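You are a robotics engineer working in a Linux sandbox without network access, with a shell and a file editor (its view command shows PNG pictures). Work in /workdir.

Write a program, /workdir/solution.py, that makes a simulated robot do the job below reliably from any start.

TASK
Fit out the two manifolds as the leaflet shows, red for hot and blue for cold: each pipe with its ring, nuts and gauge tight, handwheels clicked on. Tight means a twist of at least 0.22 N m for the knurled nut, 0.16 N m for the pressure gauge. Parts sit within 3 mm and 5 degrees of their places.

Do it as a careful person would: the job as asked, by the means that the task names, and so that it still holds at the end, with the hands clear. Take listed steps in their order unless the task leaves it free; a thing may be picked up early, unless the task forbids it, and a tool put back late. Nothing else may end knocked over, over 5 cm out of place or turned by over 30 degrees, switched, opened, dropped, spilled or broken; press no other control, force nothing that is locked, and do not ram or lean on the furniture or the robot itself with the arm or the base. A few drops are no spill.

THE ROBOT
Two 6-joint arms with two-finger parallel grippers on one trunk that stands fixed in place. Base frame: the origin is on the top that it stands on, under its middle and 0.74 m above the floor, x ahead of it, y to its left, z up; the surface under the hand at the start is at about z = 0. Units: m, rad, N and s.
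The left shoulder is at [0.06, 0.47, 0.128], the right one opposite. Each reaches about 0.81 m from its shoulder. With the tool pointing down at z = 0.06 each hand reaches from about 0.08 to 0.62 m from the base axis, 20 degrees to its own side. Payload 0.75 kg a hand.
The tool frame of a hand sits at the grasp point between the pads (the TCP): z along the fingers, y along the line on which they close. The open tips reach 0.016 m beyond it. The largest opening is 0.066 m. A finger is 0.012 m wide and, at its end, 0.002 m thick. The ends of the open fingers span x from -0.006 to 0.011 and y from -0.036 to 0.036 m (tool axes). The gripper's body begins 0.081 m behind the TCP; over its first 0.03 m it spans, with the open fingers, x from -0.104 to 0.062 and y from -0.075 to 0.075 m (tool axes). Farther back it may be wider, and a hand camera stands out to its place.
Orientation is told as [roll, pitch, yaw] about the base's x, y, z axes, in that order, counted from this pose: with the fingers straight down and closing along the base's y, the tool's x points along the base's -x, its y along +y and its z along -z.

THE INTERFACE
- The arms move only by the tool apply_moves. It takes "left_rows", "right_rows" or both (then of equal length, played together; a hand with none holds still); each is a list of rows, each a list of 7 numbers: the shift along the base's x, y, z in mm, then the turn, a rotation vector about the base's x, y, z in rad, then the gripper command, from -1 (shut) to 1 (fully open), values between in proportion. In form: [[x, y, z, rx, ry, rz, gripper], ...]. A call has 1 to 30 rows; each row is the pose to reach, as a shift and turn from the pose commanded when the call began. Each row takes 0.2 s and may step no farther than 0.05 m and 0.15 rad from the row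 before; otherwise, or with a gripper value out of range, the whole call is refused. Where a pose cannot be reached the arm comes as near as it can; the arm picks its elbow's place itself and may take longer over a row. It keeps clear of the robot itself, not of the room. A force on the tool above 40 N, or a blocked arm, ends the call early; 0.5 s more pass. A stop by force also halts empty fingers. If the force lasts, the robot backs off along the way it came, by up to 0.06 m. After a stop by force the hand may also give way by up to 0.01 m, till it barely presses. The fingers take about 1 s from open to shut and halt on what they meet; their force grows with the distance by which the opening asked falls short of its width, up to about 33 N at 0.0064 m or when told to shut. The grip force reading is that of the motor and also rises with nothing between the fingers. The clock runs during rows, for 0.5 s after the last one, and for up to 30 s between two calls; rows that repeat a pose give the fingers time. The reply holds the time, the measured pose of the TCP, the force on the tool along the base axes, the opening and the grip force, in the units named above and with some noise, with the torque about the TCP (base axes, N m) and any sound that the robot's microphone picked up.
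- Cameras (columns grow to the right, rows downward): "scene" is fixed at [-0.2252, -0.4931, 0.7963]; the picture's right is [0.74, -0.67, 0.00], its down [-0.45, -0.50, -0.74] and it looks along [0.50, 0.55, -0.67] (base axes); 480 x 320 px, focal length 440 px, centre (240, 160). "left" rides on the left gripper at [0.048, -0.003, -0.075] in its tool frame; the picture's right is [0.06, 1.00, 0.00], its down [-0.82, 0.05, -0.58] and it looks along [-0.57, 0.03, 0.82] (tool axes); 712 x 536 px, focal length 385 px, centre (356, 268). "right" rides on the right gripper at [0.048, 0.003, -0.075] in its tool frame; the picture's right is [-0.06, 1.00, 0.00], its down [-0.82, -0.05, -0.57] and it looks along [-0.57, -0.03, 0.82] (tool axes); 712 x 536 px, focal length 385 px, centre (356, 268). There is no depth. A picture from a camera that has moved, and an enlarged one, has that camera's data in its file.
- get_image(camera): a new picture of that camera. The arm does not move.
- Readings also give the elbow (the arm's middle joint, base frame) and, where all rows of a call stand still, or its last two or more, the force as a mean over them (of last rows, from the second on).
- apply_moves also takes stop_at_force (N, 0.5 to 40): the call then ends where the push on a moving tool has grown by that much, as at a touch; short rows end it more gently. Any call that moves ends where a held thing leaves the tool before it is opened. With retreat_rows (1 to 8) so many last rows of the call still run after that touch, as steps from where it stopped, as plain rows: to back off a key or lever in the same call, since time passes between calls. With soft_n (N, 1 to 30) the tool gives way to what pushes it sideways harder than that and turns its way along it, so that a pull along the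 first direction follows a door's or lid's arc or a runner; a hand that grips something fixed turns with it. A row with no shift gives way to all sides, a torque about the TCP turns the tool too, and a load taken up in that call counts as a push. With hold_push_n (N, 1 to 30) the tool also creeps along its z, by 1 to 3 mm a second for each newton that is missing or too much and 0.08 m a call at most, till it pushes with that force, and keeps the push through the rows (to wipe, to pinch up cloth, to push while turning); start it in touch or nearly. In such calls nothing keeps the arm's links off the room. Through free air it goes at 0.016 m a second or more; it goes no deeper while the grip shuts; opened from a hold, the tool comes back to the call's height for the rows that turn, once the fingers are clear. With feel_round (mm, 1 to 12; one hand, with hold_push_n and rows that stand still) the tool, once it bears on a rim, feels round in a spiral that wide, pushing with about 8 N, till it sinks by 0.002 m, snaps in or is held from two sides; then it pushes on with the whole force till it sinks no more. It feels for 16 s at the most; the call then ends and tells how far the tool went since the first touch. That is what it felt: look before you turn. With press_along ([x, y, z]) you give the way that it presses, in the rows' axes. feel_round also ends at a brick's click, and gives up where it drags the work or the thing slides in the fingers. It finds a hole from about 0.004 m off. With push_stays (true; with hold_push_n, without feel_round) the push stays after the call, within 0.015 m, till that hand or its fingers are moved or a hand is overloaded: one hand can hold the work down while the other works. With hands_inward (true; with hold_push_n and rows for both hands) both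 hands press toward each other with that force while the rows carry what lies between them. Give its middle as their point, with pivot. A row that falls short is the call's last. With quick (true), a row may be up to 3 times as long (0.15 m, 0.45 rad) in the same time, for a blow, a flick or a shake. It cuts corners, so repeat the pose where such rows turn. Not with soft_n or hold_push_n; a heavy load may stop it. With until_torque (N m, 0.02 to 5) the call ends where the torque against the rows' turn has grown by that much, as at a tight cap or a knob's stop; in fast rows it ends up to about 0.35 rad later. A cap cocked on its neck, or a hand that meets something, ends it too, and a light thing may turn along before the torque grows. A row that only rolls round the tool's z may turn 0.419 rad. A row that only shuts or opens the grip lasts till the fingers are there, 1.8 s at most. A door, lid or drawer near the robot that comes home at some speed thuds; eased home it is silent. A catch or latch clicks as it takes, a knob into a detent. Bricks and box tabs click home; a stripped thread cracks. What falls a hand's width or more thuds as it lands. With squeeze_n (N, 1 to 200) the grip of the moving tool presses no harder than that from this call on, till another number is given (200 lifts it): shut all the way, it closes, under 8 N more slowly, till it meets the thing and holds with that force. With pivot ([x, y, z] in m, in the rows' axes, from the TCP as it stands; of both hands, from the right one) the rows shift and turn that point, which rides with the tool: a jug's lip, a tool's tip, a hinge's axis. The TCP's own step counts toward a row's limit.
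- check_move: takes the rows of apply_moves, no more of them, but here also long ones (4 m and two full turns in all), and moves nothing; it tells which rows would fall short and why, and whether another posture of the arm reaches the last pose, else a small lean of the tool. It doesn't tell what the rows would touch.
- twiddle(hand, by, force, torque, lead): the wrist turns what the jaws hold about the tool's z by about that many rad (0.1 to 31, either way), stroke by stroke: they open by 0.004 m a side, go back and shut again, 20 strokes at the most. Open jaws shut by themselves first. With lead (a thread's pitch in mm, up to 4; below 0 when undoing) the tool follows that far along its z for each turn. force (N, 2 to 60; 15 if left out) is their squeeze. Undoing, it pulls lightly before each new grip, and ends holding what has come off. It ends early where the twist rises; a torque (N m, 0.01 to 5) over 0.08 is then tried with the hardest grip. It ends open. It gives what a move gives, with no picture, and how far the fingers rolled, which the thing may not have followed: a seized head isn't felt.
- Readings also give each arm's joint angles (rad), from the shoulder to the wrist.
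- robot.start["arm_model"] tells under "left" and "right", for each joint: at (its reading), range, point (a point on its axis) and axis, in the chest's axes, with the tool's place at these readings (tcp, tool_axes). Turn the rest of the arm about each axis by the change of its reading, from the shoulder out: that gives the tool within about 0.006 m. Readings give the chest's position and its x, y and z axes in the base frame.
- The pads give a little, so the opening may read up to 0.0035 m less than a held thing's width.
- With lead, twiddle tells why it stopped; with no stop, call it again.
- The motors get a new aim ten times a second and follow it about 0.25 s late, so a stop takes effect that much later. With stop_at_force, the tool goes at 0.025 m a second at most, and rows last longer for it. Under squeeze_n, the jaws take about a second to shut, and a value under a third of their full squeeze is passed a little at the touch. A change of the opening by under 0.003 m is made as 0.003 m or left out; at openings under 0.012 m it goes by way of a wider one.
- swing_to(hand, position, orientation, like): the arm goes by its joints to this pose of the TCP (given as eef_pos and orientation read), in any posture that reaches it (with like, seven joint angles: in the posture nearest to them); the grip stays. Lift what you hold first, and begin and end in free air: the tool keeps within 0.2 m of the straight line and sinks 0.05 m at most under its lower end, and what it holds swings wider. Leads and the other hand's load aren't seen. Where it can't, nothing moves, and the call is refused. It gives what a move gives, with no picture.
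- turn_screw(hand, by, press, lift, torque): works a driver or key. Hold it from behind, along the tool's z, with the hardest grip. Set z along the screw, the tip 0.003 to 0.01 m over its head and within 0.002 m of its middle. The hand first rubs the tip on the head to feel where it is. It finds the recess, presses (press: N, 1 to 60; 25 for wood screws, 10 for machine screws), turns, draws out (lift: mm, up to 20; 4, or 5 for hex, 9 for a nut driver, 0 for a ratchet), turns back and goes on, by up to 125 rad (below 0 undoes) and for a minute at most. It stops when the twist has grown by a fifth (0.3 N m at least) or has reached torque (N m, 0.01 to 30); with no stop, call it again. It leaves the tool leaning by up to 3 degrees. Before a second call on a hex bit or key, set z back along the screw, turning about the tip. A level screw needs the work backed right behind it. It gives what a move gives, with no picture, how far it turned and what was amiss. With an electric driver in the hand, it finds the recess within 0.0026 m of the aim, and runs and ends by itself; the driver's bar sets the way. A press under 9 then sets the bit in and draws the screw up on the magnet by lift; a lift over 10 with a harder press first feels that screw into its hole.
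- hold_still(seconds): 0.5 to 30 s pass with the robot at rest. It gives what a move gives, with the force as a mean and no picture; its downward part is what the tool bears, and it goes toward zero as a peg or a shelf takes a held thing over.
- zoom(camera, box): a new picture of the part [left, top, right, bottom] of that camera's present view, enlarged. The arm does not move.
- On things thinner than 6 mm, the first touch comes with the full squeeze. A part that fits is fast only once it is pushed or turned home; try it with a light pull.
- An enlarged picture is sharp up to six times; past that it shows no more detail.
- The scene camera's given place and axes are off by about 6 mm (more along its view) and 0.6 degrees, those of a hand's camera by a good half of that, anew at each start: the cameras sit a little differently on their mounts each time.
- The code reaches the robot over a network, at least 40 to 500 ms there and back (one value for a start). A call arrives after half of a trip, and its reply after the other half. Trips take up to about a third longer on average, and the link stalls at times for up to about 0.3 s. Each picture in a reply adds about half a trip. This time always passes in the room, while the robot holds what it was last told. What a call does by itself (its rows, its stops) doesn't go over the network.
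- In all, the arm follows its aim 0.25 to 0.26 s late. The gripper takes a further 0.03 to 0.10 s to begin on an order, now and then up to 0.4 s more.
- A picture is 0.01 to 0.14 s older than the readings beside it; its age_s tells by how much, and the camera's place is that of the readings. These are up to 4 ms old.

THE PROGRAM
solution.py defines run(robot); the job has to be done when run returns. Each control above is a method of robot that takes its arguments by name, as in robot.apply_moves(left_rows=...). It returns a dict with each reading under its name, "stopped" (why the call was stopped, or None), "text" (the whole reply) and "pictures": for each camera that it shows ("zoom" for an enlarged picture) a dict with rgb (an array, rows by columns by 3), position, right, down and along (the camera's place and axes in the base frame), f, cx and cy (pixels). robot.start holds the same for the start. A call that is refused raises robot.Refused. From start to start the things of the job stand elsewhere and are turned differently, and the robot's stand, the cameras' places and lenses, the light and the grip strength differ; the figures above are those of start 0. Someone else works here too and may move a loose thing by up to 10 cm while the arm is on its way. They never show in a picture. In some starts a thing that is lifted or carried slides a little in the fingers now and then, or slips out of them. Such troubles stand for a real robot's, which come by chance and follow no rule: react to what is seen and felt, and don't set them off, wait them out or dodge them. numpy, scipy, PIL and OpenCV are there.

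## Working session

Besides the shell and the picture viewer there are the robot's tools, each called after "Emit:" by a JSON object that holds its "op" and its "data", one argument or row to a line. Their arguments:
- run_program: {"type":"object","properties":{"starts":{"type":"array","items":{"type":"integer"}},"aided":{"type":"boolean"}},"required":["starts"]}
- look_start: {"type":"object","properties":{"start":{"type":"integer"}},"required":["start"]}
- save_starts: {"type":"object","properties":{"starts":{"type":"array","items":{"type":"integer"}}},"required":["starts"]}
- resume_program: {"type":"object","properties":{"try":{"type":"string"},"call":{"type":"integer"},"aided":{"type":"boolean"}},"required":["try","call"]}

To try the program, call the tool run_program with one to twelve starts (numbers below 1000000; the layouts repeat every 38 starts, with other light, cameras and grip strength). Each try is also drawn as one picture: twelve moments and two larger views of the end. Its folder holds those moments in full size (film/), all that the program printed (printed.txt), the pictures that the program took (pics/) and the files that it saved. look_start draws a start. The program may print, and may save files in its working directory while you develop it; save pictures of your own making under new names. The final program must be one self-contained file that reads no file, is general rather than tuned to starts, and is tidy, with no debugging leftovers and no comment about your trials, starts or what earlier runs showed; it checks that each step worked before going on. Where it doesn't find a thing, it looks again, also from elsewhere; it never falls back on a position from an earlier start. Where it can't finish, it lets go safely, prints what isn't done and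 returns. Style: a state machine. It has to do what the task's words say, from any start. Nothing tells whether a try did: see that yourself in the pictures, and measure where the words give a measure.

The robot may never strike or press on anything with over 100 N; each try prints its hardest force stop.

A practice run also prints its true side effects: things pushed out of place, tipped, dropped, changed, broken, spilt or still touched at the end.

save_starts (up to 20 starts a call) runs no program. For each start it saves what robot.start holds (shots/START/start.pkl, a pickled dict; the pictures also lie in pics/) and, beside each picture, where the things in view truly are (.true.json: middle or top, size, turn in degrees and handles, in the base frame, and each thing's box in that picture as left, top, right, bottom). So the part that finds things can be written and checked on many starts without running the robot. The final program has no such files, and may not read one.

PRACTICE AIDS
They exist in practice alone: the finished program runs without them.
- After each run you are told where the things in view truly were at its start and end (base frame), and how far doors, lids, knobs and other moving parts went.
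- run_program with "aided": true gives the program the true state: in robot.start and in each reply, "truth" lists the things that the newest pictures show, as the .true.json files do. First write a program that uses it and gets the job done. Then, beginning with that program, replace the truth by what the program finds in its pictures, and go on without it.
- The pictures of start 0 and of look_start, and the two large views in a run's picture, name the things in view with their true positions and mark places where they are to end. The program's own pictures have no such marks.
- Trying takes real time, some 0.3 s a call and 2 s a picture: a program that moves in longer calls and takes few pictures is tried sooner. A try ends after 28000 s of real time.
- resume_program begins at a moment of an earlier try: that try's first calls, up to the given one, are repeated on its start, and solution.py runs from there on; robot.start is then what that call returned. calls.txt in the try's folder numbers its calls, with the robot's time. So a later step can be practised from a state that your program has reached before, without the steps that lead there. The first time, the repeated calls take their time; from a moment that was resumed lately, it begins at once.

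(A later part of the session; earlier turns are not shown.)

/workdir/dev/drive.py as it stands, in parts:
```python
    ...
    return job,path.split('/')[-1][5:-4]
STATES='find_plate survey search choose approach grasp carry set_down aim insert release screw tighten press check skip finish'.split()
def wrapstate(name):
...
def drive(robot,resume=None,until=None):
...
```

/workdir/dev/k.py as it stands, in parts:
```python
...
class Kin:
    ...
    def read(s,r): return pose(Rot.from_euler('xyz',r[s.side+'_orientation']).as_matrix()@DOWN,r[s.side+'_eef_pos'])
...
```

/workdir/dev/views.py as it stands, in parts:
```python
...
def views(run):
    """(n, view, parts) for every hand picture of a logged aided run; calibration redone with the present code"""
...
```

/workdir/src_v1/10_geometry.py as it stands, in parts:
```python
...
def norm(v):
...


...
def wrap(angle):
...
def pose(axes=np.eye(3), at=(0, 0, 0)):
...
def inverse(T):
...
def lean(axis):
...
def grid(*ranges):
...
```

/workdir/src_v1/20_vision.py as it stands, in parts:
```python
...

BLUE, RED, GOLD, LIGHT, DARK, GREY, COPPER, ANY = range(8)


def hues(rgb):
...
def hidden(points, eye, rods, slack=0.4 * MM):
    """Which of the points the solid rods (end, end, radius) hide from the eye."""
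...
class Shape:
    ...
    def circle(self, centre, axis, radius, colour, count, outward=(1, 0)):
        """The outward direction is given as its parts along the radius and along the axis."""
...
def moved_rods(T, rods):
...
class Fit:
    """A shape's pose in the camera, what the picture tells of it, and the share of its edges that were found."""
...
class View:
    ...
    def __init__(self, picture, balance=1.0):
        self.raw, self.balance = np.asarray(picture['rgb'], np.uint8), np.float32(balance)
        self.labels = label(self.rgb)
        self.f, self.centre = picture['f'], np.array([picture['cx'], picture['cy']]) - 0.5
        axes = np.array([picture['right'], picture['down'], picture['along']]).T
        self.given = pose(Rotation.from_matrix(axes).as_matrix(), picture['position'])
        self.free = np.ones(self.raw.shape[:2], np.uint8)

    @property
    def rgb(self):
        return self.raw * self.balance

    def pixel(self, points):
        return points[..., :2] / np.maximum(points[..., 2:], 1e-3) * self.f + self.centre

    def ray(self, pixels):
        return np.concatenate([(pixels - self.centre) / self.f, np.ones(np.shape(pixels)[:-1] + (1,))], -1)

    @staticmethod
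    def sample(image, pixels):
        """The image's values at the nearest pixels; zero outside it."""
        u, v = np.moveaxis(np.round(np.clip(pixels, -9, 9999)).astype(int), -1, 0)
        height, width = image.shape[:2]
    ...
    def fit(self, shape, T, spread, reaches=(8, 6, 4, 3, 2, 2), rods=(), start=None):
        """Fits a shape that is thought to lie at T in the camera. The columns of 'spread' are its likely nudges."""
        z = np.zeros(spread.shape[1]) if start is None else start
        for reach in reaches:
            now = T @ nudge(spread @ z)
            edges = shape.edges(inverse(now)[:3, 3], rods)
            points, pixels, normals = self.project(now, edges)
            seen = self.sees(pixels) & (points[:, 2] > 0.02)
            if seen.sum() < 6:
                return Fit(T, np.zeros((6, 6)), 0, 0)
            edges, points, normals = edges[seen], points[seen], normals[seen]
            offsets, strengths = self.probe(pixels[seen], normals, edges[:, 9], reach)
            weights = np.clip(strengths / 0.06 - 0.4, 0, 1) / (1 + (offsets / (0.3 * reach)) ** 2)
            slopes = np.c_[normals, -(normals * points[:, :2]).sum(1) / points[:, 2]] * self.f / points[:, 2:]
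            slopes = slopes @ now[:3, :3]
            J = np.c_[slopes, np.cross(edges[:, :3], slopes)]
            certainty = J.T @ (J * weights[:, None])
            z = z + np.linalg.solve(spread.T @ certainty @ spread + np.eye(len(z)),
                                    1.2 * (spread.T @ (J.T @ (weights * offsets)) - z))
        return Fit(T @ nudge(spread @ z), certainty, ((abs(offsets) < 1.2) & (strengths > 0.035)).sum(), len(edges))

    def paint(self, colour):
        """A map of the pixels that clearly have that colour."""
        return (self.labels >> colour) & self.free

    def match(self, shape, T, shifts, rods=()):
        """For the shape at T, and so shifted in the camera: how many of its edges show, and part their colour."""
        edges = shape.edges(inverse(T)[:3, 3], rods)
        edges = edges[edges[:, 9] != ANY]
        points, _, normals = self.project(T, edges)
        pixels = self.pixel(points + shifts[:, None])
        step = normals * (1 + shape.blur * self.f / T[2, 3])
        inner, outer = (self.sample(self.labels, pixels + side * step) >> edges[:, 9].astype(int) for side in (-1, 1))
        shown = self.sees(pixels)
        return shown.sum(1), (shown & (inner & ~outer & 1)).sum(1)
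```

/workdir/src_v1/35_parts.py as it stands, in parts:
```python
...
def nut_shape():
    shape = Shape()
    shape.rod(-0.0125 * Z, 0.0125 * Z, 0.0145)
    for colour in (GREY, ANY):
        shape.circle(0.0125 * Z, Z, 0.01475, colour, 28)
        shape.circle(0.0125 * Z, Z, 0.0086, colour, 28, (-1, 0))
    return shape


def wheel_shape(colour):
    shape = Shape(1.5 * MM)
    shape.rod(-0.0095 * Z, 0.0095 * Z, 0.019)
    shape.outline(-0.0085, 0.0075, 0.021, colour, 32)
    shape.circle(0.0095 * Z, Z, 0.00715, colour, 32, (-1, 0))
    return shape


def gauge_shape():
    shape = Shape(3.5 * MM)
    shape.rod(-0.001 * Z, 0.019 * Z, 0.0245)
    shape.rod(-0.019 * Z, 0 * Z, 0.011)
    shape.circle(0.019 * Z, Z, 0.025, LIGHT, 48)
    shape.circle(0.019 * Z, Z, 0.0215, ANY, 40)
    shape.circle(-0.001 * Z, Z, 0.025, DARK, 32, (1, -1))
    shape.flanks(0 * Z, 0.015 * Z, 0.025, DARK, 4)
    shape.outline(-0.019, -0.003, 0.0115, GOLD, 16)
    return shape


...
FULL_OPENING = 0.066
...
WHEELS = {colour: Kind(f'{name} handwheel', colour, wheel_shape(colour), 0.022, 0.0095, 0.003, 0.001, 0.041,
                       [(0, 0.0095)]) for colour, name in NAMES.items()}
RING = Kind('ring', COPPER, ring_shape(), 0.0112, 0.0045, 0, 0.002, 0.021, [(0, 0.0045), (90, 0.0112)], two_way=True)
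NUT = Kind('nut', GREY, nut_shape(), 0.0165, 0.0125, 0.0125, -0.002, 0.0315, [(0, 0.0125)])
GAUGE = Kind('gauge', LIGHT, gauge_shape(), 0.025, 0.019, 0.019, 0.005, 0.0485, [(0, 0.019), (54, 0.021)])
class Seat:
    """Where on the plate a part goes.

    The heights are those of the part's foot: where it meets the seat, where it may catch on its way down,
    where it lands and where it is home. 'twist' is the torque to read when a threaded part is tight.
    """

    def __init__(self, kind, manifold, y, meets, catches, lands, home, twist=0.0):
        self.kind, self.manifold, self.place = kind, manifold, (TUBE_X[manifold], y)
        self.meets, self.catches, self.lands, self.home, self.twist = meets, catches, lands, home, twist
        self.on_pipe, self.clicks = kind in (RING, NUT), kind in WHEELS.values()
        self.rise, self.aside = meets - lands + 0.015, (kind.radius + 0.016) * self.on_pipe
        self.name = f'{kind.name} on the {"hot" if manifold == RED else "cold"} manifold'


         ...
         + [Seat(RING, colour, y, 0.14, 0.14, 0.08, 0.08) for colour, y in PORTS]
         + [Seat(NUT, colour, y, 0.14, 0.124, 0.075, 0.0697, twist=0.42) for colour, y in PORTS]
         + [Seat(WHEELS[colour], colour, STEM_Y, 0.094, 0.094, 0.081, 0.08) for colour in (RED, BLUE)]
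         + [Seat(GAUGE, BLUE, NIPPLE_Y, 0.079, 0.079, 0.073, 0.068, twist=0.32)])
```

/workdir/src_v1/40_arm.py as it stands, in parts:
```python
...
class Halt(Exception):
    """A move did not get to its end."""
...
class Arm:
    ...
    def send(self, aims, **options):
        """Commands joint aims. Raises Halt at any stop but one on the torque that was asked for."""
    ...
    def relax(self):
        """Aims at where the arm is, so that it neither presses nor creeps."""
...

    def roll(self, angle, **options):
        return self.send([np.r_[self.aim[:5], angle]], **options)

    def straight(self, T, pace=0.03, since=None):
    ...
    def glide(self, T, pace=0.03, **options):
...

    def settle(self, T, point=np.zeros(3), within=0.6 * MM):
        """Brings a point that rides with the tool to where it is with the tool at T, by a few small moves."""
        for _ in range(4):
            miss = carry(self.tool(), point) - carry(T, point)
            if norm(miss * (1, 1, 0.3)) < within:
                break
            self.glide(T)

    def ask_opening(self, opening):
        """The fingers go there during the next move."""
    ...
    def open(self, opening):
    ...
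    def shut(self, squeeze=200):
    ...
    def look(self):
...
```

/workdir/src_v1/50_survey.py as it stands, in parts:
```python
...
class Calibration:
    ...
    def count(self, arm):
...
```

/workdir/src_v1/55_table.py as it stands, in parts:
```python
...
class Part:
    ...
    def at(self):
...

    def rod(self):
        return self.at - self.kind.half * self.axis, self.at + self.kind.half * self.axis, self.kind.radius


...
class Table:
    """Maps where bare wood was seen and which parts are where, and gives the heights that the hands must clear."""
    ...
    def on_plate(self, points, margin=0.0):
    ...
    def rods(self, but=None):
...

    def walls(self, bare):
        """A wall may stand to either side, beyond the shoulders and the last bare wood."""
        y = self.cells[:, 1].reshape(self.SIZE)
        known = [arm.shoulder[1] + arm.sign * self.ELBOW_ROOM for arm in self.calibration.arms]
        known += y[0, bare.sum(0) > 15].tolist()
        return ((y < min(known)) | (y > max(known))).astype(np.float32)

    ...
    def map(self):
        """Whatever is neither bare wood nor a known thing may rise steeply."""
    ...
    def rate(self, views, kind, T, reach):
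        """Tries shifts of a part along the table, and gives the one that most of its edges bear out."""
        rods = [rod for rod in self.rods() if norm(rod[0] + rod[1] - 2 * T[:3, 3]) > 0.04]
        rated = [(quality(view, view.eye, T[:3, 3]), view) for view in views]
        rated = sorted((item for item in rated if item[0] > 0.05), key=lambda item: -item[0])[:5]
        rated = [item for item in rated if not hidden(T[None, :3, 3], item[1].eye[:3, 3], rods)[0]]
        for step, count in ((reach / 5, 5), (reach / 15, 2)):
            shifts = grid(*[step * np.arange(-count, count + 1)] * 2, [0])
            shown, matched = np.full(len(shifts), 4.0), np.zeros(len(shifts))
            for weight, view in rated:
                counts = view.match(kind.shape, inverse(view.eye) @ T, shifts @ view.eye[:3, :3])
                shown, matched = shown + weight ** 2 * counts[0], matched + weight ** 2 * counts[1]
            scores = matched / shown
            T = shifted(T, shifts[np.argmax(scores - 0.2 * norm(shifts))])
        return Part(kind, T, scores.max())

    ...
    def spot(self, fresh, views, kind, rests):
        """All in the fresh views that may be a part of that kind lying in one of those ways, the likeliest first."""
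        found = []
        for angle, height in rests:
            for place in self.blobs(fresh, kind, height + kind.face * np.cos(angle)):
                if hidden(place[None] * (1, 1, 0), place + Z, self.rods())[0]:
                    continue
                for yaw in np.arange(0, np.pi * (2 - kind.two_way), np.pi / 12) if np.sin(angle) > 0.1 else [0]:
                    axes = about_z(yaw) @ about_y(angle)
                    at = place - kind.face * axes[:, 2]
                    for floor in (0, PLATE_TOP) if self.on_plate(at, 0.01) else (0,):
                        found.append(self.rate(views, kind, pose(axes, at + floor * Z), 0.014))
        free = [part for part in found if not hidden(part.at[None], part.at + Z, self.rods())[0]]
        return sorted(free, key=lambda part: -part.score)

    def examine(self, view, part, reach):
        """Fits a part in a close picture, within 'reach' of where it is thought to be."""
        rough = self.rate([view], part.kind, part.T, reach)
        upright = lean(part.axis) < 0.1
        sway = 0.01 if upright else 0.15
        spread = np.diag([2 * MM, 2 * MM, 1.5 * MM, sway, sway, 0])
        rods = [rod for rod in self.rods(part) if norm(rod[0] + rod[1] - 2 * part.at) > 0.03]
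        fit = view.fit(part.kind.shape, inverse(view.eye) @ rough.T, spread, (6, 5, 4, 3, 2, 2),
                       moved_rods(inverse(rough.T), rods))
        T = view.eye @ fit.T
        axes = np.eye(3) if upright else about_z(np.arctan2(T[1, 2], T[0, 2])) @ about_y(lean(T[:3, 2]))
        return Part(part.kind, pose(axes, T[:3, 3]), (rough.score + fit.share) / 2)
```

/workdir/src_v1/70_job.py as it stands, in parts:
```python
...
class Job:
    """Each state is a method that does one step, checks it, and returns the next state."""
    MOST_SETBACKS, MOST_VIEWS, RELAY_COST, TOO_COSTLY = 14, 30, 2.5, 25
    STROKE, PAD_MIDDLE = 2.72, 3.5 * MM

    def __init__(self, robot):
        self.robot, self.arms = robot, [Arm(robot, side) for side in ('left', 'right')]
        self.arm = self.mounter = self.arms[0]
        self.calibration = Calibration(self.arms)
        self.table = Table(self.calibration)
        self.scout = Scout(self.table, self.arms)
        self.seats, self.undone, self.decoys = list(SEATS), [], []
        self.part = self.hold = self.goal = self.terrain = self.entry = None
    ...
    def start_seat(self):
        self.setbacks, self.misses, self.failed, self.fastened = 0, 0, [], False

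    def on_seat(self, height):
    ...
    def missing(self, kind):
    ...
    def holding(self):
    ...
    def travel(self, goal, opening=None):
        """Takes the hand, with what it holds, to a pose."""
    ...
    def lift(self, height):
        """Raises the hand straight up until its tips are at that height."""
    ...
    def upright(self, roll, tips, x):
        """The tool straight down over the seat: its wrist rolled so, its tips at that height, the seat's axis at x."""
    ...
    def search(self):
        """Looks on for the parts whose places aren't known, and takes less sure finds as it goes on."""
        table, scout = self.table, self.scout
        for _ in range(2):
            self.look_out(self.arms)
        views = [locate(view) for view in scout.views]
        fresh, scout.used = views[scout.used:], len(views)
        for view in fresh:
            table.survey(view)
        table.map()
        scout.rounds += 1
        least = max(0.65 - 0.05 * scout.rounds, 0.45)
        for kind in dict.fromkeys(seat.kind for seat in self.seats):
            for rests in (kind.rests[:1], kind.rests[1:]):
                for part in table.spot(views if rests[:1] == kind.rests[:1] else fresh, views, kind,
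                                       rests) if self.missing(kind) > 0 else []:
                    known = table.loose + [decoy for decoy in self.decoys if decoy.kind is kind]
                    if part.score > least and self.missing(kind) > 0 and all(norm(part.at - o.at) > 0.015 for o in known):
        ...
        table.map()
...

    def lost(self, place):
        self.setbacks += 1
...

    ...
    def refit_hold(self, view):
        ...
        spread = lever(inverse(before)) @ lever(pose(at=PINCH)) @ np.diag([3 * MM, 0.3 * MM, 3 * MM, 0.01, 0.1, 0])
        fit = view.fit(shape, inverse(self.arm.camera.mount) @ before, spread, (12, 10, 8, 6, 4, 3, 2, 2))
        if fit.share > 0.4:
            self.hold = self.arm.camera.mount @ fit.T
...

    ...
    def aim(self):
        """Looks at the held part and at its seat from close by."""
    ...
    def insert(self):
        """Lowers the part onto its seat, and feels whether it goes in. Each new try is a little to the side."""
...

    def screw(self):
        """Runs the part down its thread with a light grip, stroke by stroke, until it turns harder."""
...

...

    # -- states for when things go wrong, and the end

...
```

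```bash
cd /workdir; python - <<'EOF'
import re
def sub(path, old, new, n=1):
    s=open(path).read()
    assert s.count(old)>=1, (path, old[:60])
    assert n!=1 or s.count(old)==1, (path, old[:60], s.count(old))
    open(path,'w').write(s.replace(old,new))
V='src/20_vision.py';P='src/35_parts.py';A='src/40_arm.py';T='src/55_table.py';J='src/70_job.py'
sub(V,"BLUE, RED, GOLD, LIGHT, DARK, GREY, COPPER, ANY = range(8)\n","BLUE, RED, GOLD, LIGHT, DARK, GREY, COPPER, ANY = range(8)\nROUGH = 8  # added to an edge's colour: good for finding a thing, but not for measuring where it is\n")
sub(V,"""            edges = shape.edges(inverse(now)[:3, 3], rods)
            points, pixels""","""            edges = shape.edges(inverse(now)[:3, 3], rods)
            edges = edges[edges[:, 9] < ROUGH]
            points, pixels""")
sub(V,"""        inner, outer = (self.sample(self.labels, pixels + side * step) >> edges[:, 9].astype(int) for side in (-1, 1))
""","""        colours = edges[:, 9].astype(int) % ROUGH
        inner, outer = (self.sample(self.labels, pixels + side * step) >> colours for side in (-1, 1))
""")
sub(P,"""    shape.rod(-0.0125 * Z, 0.0125 * Z, 0.0145)
    for colour in (GREY, ANY):
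        shape.circle(0.0125 * Z, Z, 0.01475, colour, 28)
        shape.circle(0.0125 * Z, Z, 0.0086, colour, 28, (-1, 0))
""","""    shape.rod(-0.0125 * Z, 0.0125 * Z, 0.0142)
    shape.rod(-0.0106 * Z, 0.01 * Z, 0.0165)
    shape.circle(0.0125 * Z, Z, 0.01475, GREY + ROUGH, 28)
    shape.circle(0.0125 * Z, Z, 0.0086, GREY + ROUGH, 28, (-1, 0))
    for z, radius in ((0.0127, 0.00863), (0.0127, 0.01445), (0.01, 0.0165), (-0.0106, 0.0165)):
        shape.circle(z * Z, Z, radius, ANY, 28)
""")
sub(P,"shape.circle(0.0095 * Z, Z, 0.00715, colour, 32, (-1, 0))","shape.circle(0.0097 * Z, Z, 0.00702, colour, 32, (-1, 0))")
sub(P,"""    shape.circle(0.019 * Z, Z, 0.025, LIGHT, 48)
    shape.circle(0.019 * Z, Z, 0.0215, ANY, 40)
    shape.circle(-0.001 * Z, Z, 0.025, DARK, 32, (1, -1))
""","""    shape.circle(0.0205 * Z, Z, 0.025, LIGHT + ROUGH, 48)
    shape.circle(0.0205 * Z, Z, 0.02505, ANY, 48)
    shape.circle(0.0204 * Z, Z, 0.0218, ANY, 40)
    shape.circle(-0.0009 * Z, Z, 0.02475, DARK, 32, (1, -1))
""")
sub(P,"twist=0.42","twist=0.37");sub(P,"twist=0.32","twist=0.29")
sub(A,"""    def roll(self, angle, **options):
        return self.send([np.r_[self.aim[:5], angle]], **options)
""","""    def roll(self, angle, pace=0.39, **options):
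        angles = np.linspace(self.aim[5], angle, int(abs(angle - self.aim[5]) / pace) + 2)[1:]
        return self.send([np.r_[self.aim[:5], each] for each in angles], **options)
""")
sub(T,"""        rods = [rod for rod in self.rods() if norm(rod[0] + rod[1] - 2 * T[:3, 3]) > 0.04]
""","""        rods = self.rods_around(T[:3, 3])
""")
sub(T,"""    def walls(self, bare):""","""    def rods_around(self, place):
        \"\"\"What may hide a part at that place: all but itself and what it sits on.\"\"\"
        return [(a, b, radius) for a, b, radius in self.rods() if norm((a + b - 2 * place)[:2]) > 0.03]

    def walls(self, bare):""")
sub(T,"""        rods = [rod for rod in self.rods(part) if norm(rod[0] + rod[1] - 2 * part.at) > 0.03]
        fit = view.fit(part.kind.shape, inverse(view.eye) @ rough.T, spread, (6, 5, 4, 3, 2, 2),
                       moved_rods(inverse(rough.T), rods))
""","""        rods = moved_rods(inverse(rough.T), self.rods_around(part.at))
        fit = view.best_fit(part.kind.shape, inverse(view.eye) @ rough.T, spread, (0, 1), rods)
""")
sub(T,"""        free = [part for part in found if not hidden(part.at[None], part.at + Z, self.rods())[0]]
""","""        free = [part for part in found if not hidden(part.at[None], part.at + Z, self.rods())[0]
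                and (part.at[2] > part.rest + PLATE_TOP / 2) == self.on_plate(part.at)]
""")
sub(T,"""    def rod(self):
        return self.at""","""    @property
    def rest(self):
        \"\"\"How high its middle is over what it lies on.\"\"\"
        return min(self.kind.rests, key=lambda rest: abs(rest[0] - lean(self.axis)))[1]

    def rod(self):
        return self.at""")
sub(V,"""    def paint(self, colour):""","""    def best_fit(self, shape, T, spread, loosest, rods=(), enough=0.8):
        \"\"\"Fits from T, and from nudges along two of the spread's columns, until enough of the shape is found.\"\"\"
        best = Fit(T, np.zeros((6, 6)), 0, 0)
        for steps in sorted(grid(*[np.arange(-2, 3) * 0.8] * 2), key=norm)[:21]:
            start = np.zeros(6)
            start[list(loosest)] = steps
            best = max(best, self.fit(shape, T, spread, (8, 6, 4, 3, 2, 2), rods, start), key=lambda fit: fit.share)
            if best.share > enough:
                break
        return best

    def paint(self, colour):""")
sub(J,"""        fit = view.fit(shape, inverse(self.arm.camera.mount) @ before, spread, (12, 10, 8, 6, 4, 3, 2, 2))
""","""        fit = view.best_fit(shape, inverse(self.arm.camera.mount) @ before, spread, (0, 2))
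""")
s=open(J).read()
a=s.index("    def screw(self):");b=s.index("    # -- states for when things go wrong")
s=s[:a]+'''    def straddle(self, roll, x):
        """Turns the open fingers round the seated part, centred so as not to drag it along, and readies them to grip."""
        arm, tips = self.arm, self.seat.tips
        arm.open(min(self.seat.kind.width + 0.013, FULL_OPENING))
        arm.settle(self.upright(arm.q[5], tips, 0), within=1.5 * MM, rest=True)
        arm.roll(roll)
        arm.settle(self.upright(roll, tips, x), within=MM)
        arm.relax()

    def screw(self):
        """Runs the part down its thread with a light grip, stroke by stroke, until it turns harder."""
        arm = self.arm
        while self.turned < self.MOST_TURN:
            self.straddle(-self.STROKE, 0.5 * MM)
            arm.shut(squeeze=14)
            if not self.holding():
                arm.open(self.seat.kind.opening)
                return self.check
            while arm.q[5] < self.STROKE - 0.1:
                before, free = arm.q[5], self.FREE_TURN - self.turned
                pace, span = (0.39, free) if free > 0.5 else (0.08, 2.3)
                stopped = arm.roll(min(before + span, self.STROKE), pace, until_torque=0.12)['stopped']
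                self.turned += arm.q[5] - before
                if stopped or arm.twist > 0.17:
                    arm.relax()
                    return self.tighten
            arm.relax()
        self.turned = 0
        raise Halt('the thread does not take')

    def tighten(self):
        """Twists with the full grip, in small steps, until the wrist reads the torque that is wanted."""
        arm, seat = self.arm, self.seat
        self.straddle(arm.q[5] - np.pi * (arm.q[5] > 1.9), self.PAD_MIDDLE)
        arm.shut()
        start, twists = arm.q[5], [0, 0, 0]
        while np.mean(twists[-3:]) < seat.twist and arm.q[5] - start < 0.7 and len(twists) < 60:
            arm.roll(arm.aim[5] + np.clip((seat.twist - twists[-1]) / 5, 0.012, 0.04))
            twists.append(arm.twist)
        self.fastened = np.mean(twists[-3:]) > 0.8 * seat.twist and self.holding()
        arm.relax()
        arm.open(seat.kind.opening)
        if not self.fastened:
            raise Halt('it is not tight')
        return self.done

    def press(self):
        """Presses on the handwheel's hub with shut fingertips until it clicks."""
        arm, seat = self.arm, self.seat
        top = seat.lands + 2 * seat.kind.half
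        self.lift(top + 0.012)
        arm.shut()
        roll = arm.q[5]
        arm.glide(self.upright(roll, top + 0.009, self.PAD_MIDDLE), 0.01)
        arm.settle(self.upright(roll, top + 0.007, self.PAD_MIDDLE), within=MM)
        for depth in np.arange(0.003, 0.026, 0.0025):
            self.fastened = 'snap' in arm.glide(self.upright(roll, top - depth, self.PAD_MIDDLE), 0.005, touch=True)['text']
            if self.fastened or arm.push > 35:
                break
        self.lift(top + 0.02)
        if not self.fastened:
            raise Halt('there was no click')
        return self.done

    def check(self):
        """Looks whether the part sits on its seat."""
        seat, kind = self.seat, self.seat.kind
        part = Part(kind, pose(at=self.on_seat(seat.lands + kind.half)))
        for roll in (self.arm.q[5], wrap(self.arm.q[5] + 2)):
            tips = max(part.at[2] + kind.half + 0.03, seat.meets + 0.012)
            self.travel(self.upright(np.clip(roll, -2.6, 2.6), tips, -0.012), FULL_OPENING)
            if self.table.examine(self.look(), part, 0.003).score > 0.3:
                return self.screw if seat.twist else self.press if seat.clicks else self.done
        return self.lost(part.at)

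    def done(self):
        seat = self.seat
        self.table.mounted.append(Part(seat.kind, pose(at=self.on_seat(seat.home + seat.kind.half))))
        self.seats.pop(0)
        self.start_seat()
        return self.choose

'''+s[b:]
s=s.replace("    STROKE, PAD_MIDDLE = 2.72, 3.5 * MM\n","    STROKE, FREE_TURN, MOST_TURN, PAD_MIDDLE = 2.72, 16.5, 36, 3.5 * MM\n")
s=s.replace("self.setbacks, self.misses, self.failed, self.fastened = 0, 0, [], False","self.setbacks, self.misses, self.turned, self.failed, self.fastened = 0, 0, 0, [], False")
a=s.index("        for kind in dict.fromkeys(seat.kind for seat in self.seats):");b=s.index("        table.map()\n        wanted")
s=s[:a]+'''        for kind in dict.fromkeys(seat.kind for seat in self.seats):
            for pictures, rests in ((views, kind.rests[:1]), (fresh, kind.rests[1:])):
                if self.missing(kind) > 0:
                    self.admit([part for part in table.spot(pictures, views, kind, rests) if part.score > least])
'''+s[b:]
s=s.replace('''    def lost(self, place):''','''    def admit(self, finds):
        """Adds as many of the finds to the loose parts as are missing, but none where something else is known to be."""
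        for part in finds:
            known = self.table.loose + [decoy for decoy in self.decoys if decoy.kind is part.kind]
            if self.missing(part.kind) > 0 and all(norm(part.at - other.at) > 0.015 for other in known):
                self.table.loose.append(part)

    def lost(self, place):''')
open(J,'w').write(s)
sub(A,"""    def settle(self, T, point=np.zeros(3), within=0.6 * MM):""","""    def settle(self, T, point=np.zeros(3), within=0.6 * MM, rest=False):""")
sub(A,"""                break
            self.glide(T)
""","""                break
            self.glide(T, 0.01, rest=rest)
""")
sub(P,"""        self.rise, self.aside =""","""        self.tips = home + kind.half + kind.pinch - 0.001
        self.rise, self.aside =""")
sub(P,"""    where it lands and where it is home. 'twist' is the torque to read when a threaded part is tight.
""","""    where it lands and where it is home. 'twist' is the torque to read when a threaded part is tight,
    and 'tips' the fingertips' height while they turn it.
""")
EOF
cat > solution.py <<'EOF'
import sys;sys.path.insert(0,'/workdir/dev')
from drive import drive
def run(robot): drive(robot)
EOF
sed -i "s/tighten press check skip finish'/tighten press check done skip finish'/" dev/drive.py
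grep -n "tips" src/35_parts.py; cat dev/layouts.py | head -30
```

```text
81:    and 'tips' the fingertips' height while they turn it.
88:        self.tips = home + kind.half + kind.pinch - 0.001
import json,glob,numpy as np
KIND={'pipe stub':'pipe','copper ring':'ring','knurled nut':'nut','valve handwheel':'wheel','pressure gauge':'gauge'}
def things(i):
    out={}
    for f in glob.glob(f'/workdir/shots/{i}/pics/*.true.json'):
        for t in json.load(open(f))['things']: out[(t['name'],tuple(t['centre']))]=t
    return list(out.values())
if __name__=='__main__':
    import cv2
    im=np.full((1000,1500,3),255,np.uint8);S=1100
    def px(x,y): return int(900-y*S),int(900-x*S)
    rows=[]
    for i in range(38):
        T=things(i);Yr=[t['centre'][1] for t in T if t['name']=='pipe stub'];Yr=Yr[0] if Yr else None
        for t in T:
            k=KIND.get(t['name'])
            if k and k!='pipe' and Yr:
                x,y,z=t['centre'];rows.append((i,k,x,y,y-Yr,np.hypot(x-.06,y-.47),np.hypot(x-.06,y+.47),np.hypot(x,y)))
                cv2.circle(im,px(x,y-Yr+.315),int(t['size'][0]/2*S),dict(ring=(0,100,200),nut=(90,90,90),wheel=(0,0,255),gauge=(0,160,0))[k],1)
    cv2.rectangle(im,px(.22,-.07),px(.41,.25),(0,0,0));cv2.rectangle(im,px(.23,.29),px(.48,.34),(0,0,0));cv2.rectangle(im,px(.46,-.195),px(.51,-.145),(0,0,0))
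    for d in (0,.05,.1,.15): cv2.circle(im,px(.06,.47-d),110,(200,200,0));cv2.circle(im,px(0,-d),44,(200,200,0))
    cv2.imwrite('/workdir/v/a.png',im[120:,200:])
    f=lambda r:f'{r[0]}{r[1]}({r[2]},{r[3]})'
    print('near left',[(f(r),round(r[5],2)) for r in sorted(rows,key=lambda r:r[5])[:22]])
    print('near post',[(f(r),round(r[7],2)) for r in sorted(rows,key=lambda r:r[7])[:8]])
    print('far both',[(f(r),round(r[5],2),round(r[6],2)) for r in sorted(rows,key=lambda r:-min(r[5],r[6]))[:16]])
    print('near right',[(f(r),round(r[6],2)) for r in sorted(rows,key=lambda r:r[6])[:5]])
    print(len(rows),'left-far',sum(r[5]>.56 for r in rows))
```

```bash
cd /workdir; sed -i 's/self.tips = home + kind.half + kind.pinch - 0.001/self.tips = lands + kind.half + kind.pinch - 0.004/' src/35_parts.py; cd dev; python - <<'EOF'
from views import *
import time
t0=time.process_time()
for n,v,parts in views('022_start0'):
    if n<60: continue
    tool=v.arm.tool(v.q)
    for k,c,t in parts:
        if norm(c-tool[:3,3])<.065 and k in (NUT,GAUGE,RING,*WHEELS.values()) and t['tilt']<3 and not v.held:
            tb=Table(v.cal);p=Part(k,pose(at=c+(.003,-.002,0)))
            t1=time.process_time();f=tb.examine(v,p,.015)
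            print(n,k.name,'%.2f'%f.score,(f.at-c)*1000,'%.2fs'%(time.process_time()-t1))
EOF
```

```text
106 ring 0.95 [-0.82 -0.29 -1.4 ] 0.02s
124 ring 0.91 [-0.14 -0.66 -0.91] 0.02s
139 ring 0.94 [-1.91 -0.83 -0.6 ] 0.02s
158 ring 0.92 [-1.85 -1.1  -0.75] 0.02s
178 ring 0.78 [ 0.35 -0.4  -0.83] 0.28s
194 nut 0.88 [-1.64 -1.31  2.05] 0.02s
285 nut 0.94 [-1.53 -0.94  3.06] 0.02s
358 nut 0.71 [-2.47  0.29  1.04] 0.02s
463 nut 0.83 [ 0.7   2.59 -4.83] 0.02s
475 nut 0.93 [-1.28 -0.97  2.06] 0.02s
576 red handwheel 0.84 [-0.84 -1.69  2.38] 0.38s
605 red handwheel 0.80 [-0.33  0.19  0.9 ] 0.35s
607 blue handwheel 0.85 [-0.76 -1.33 -0.03] 0.37s
631 blue handwheel 0.82 [-0.23  0.37  0.85] 0.36s
634 gauge 0.78 [ 0.26  0.15 -1.  ] 0.02s
646 gauge 0.85 [-1.31 -1.52  1.77] 0.02s
```

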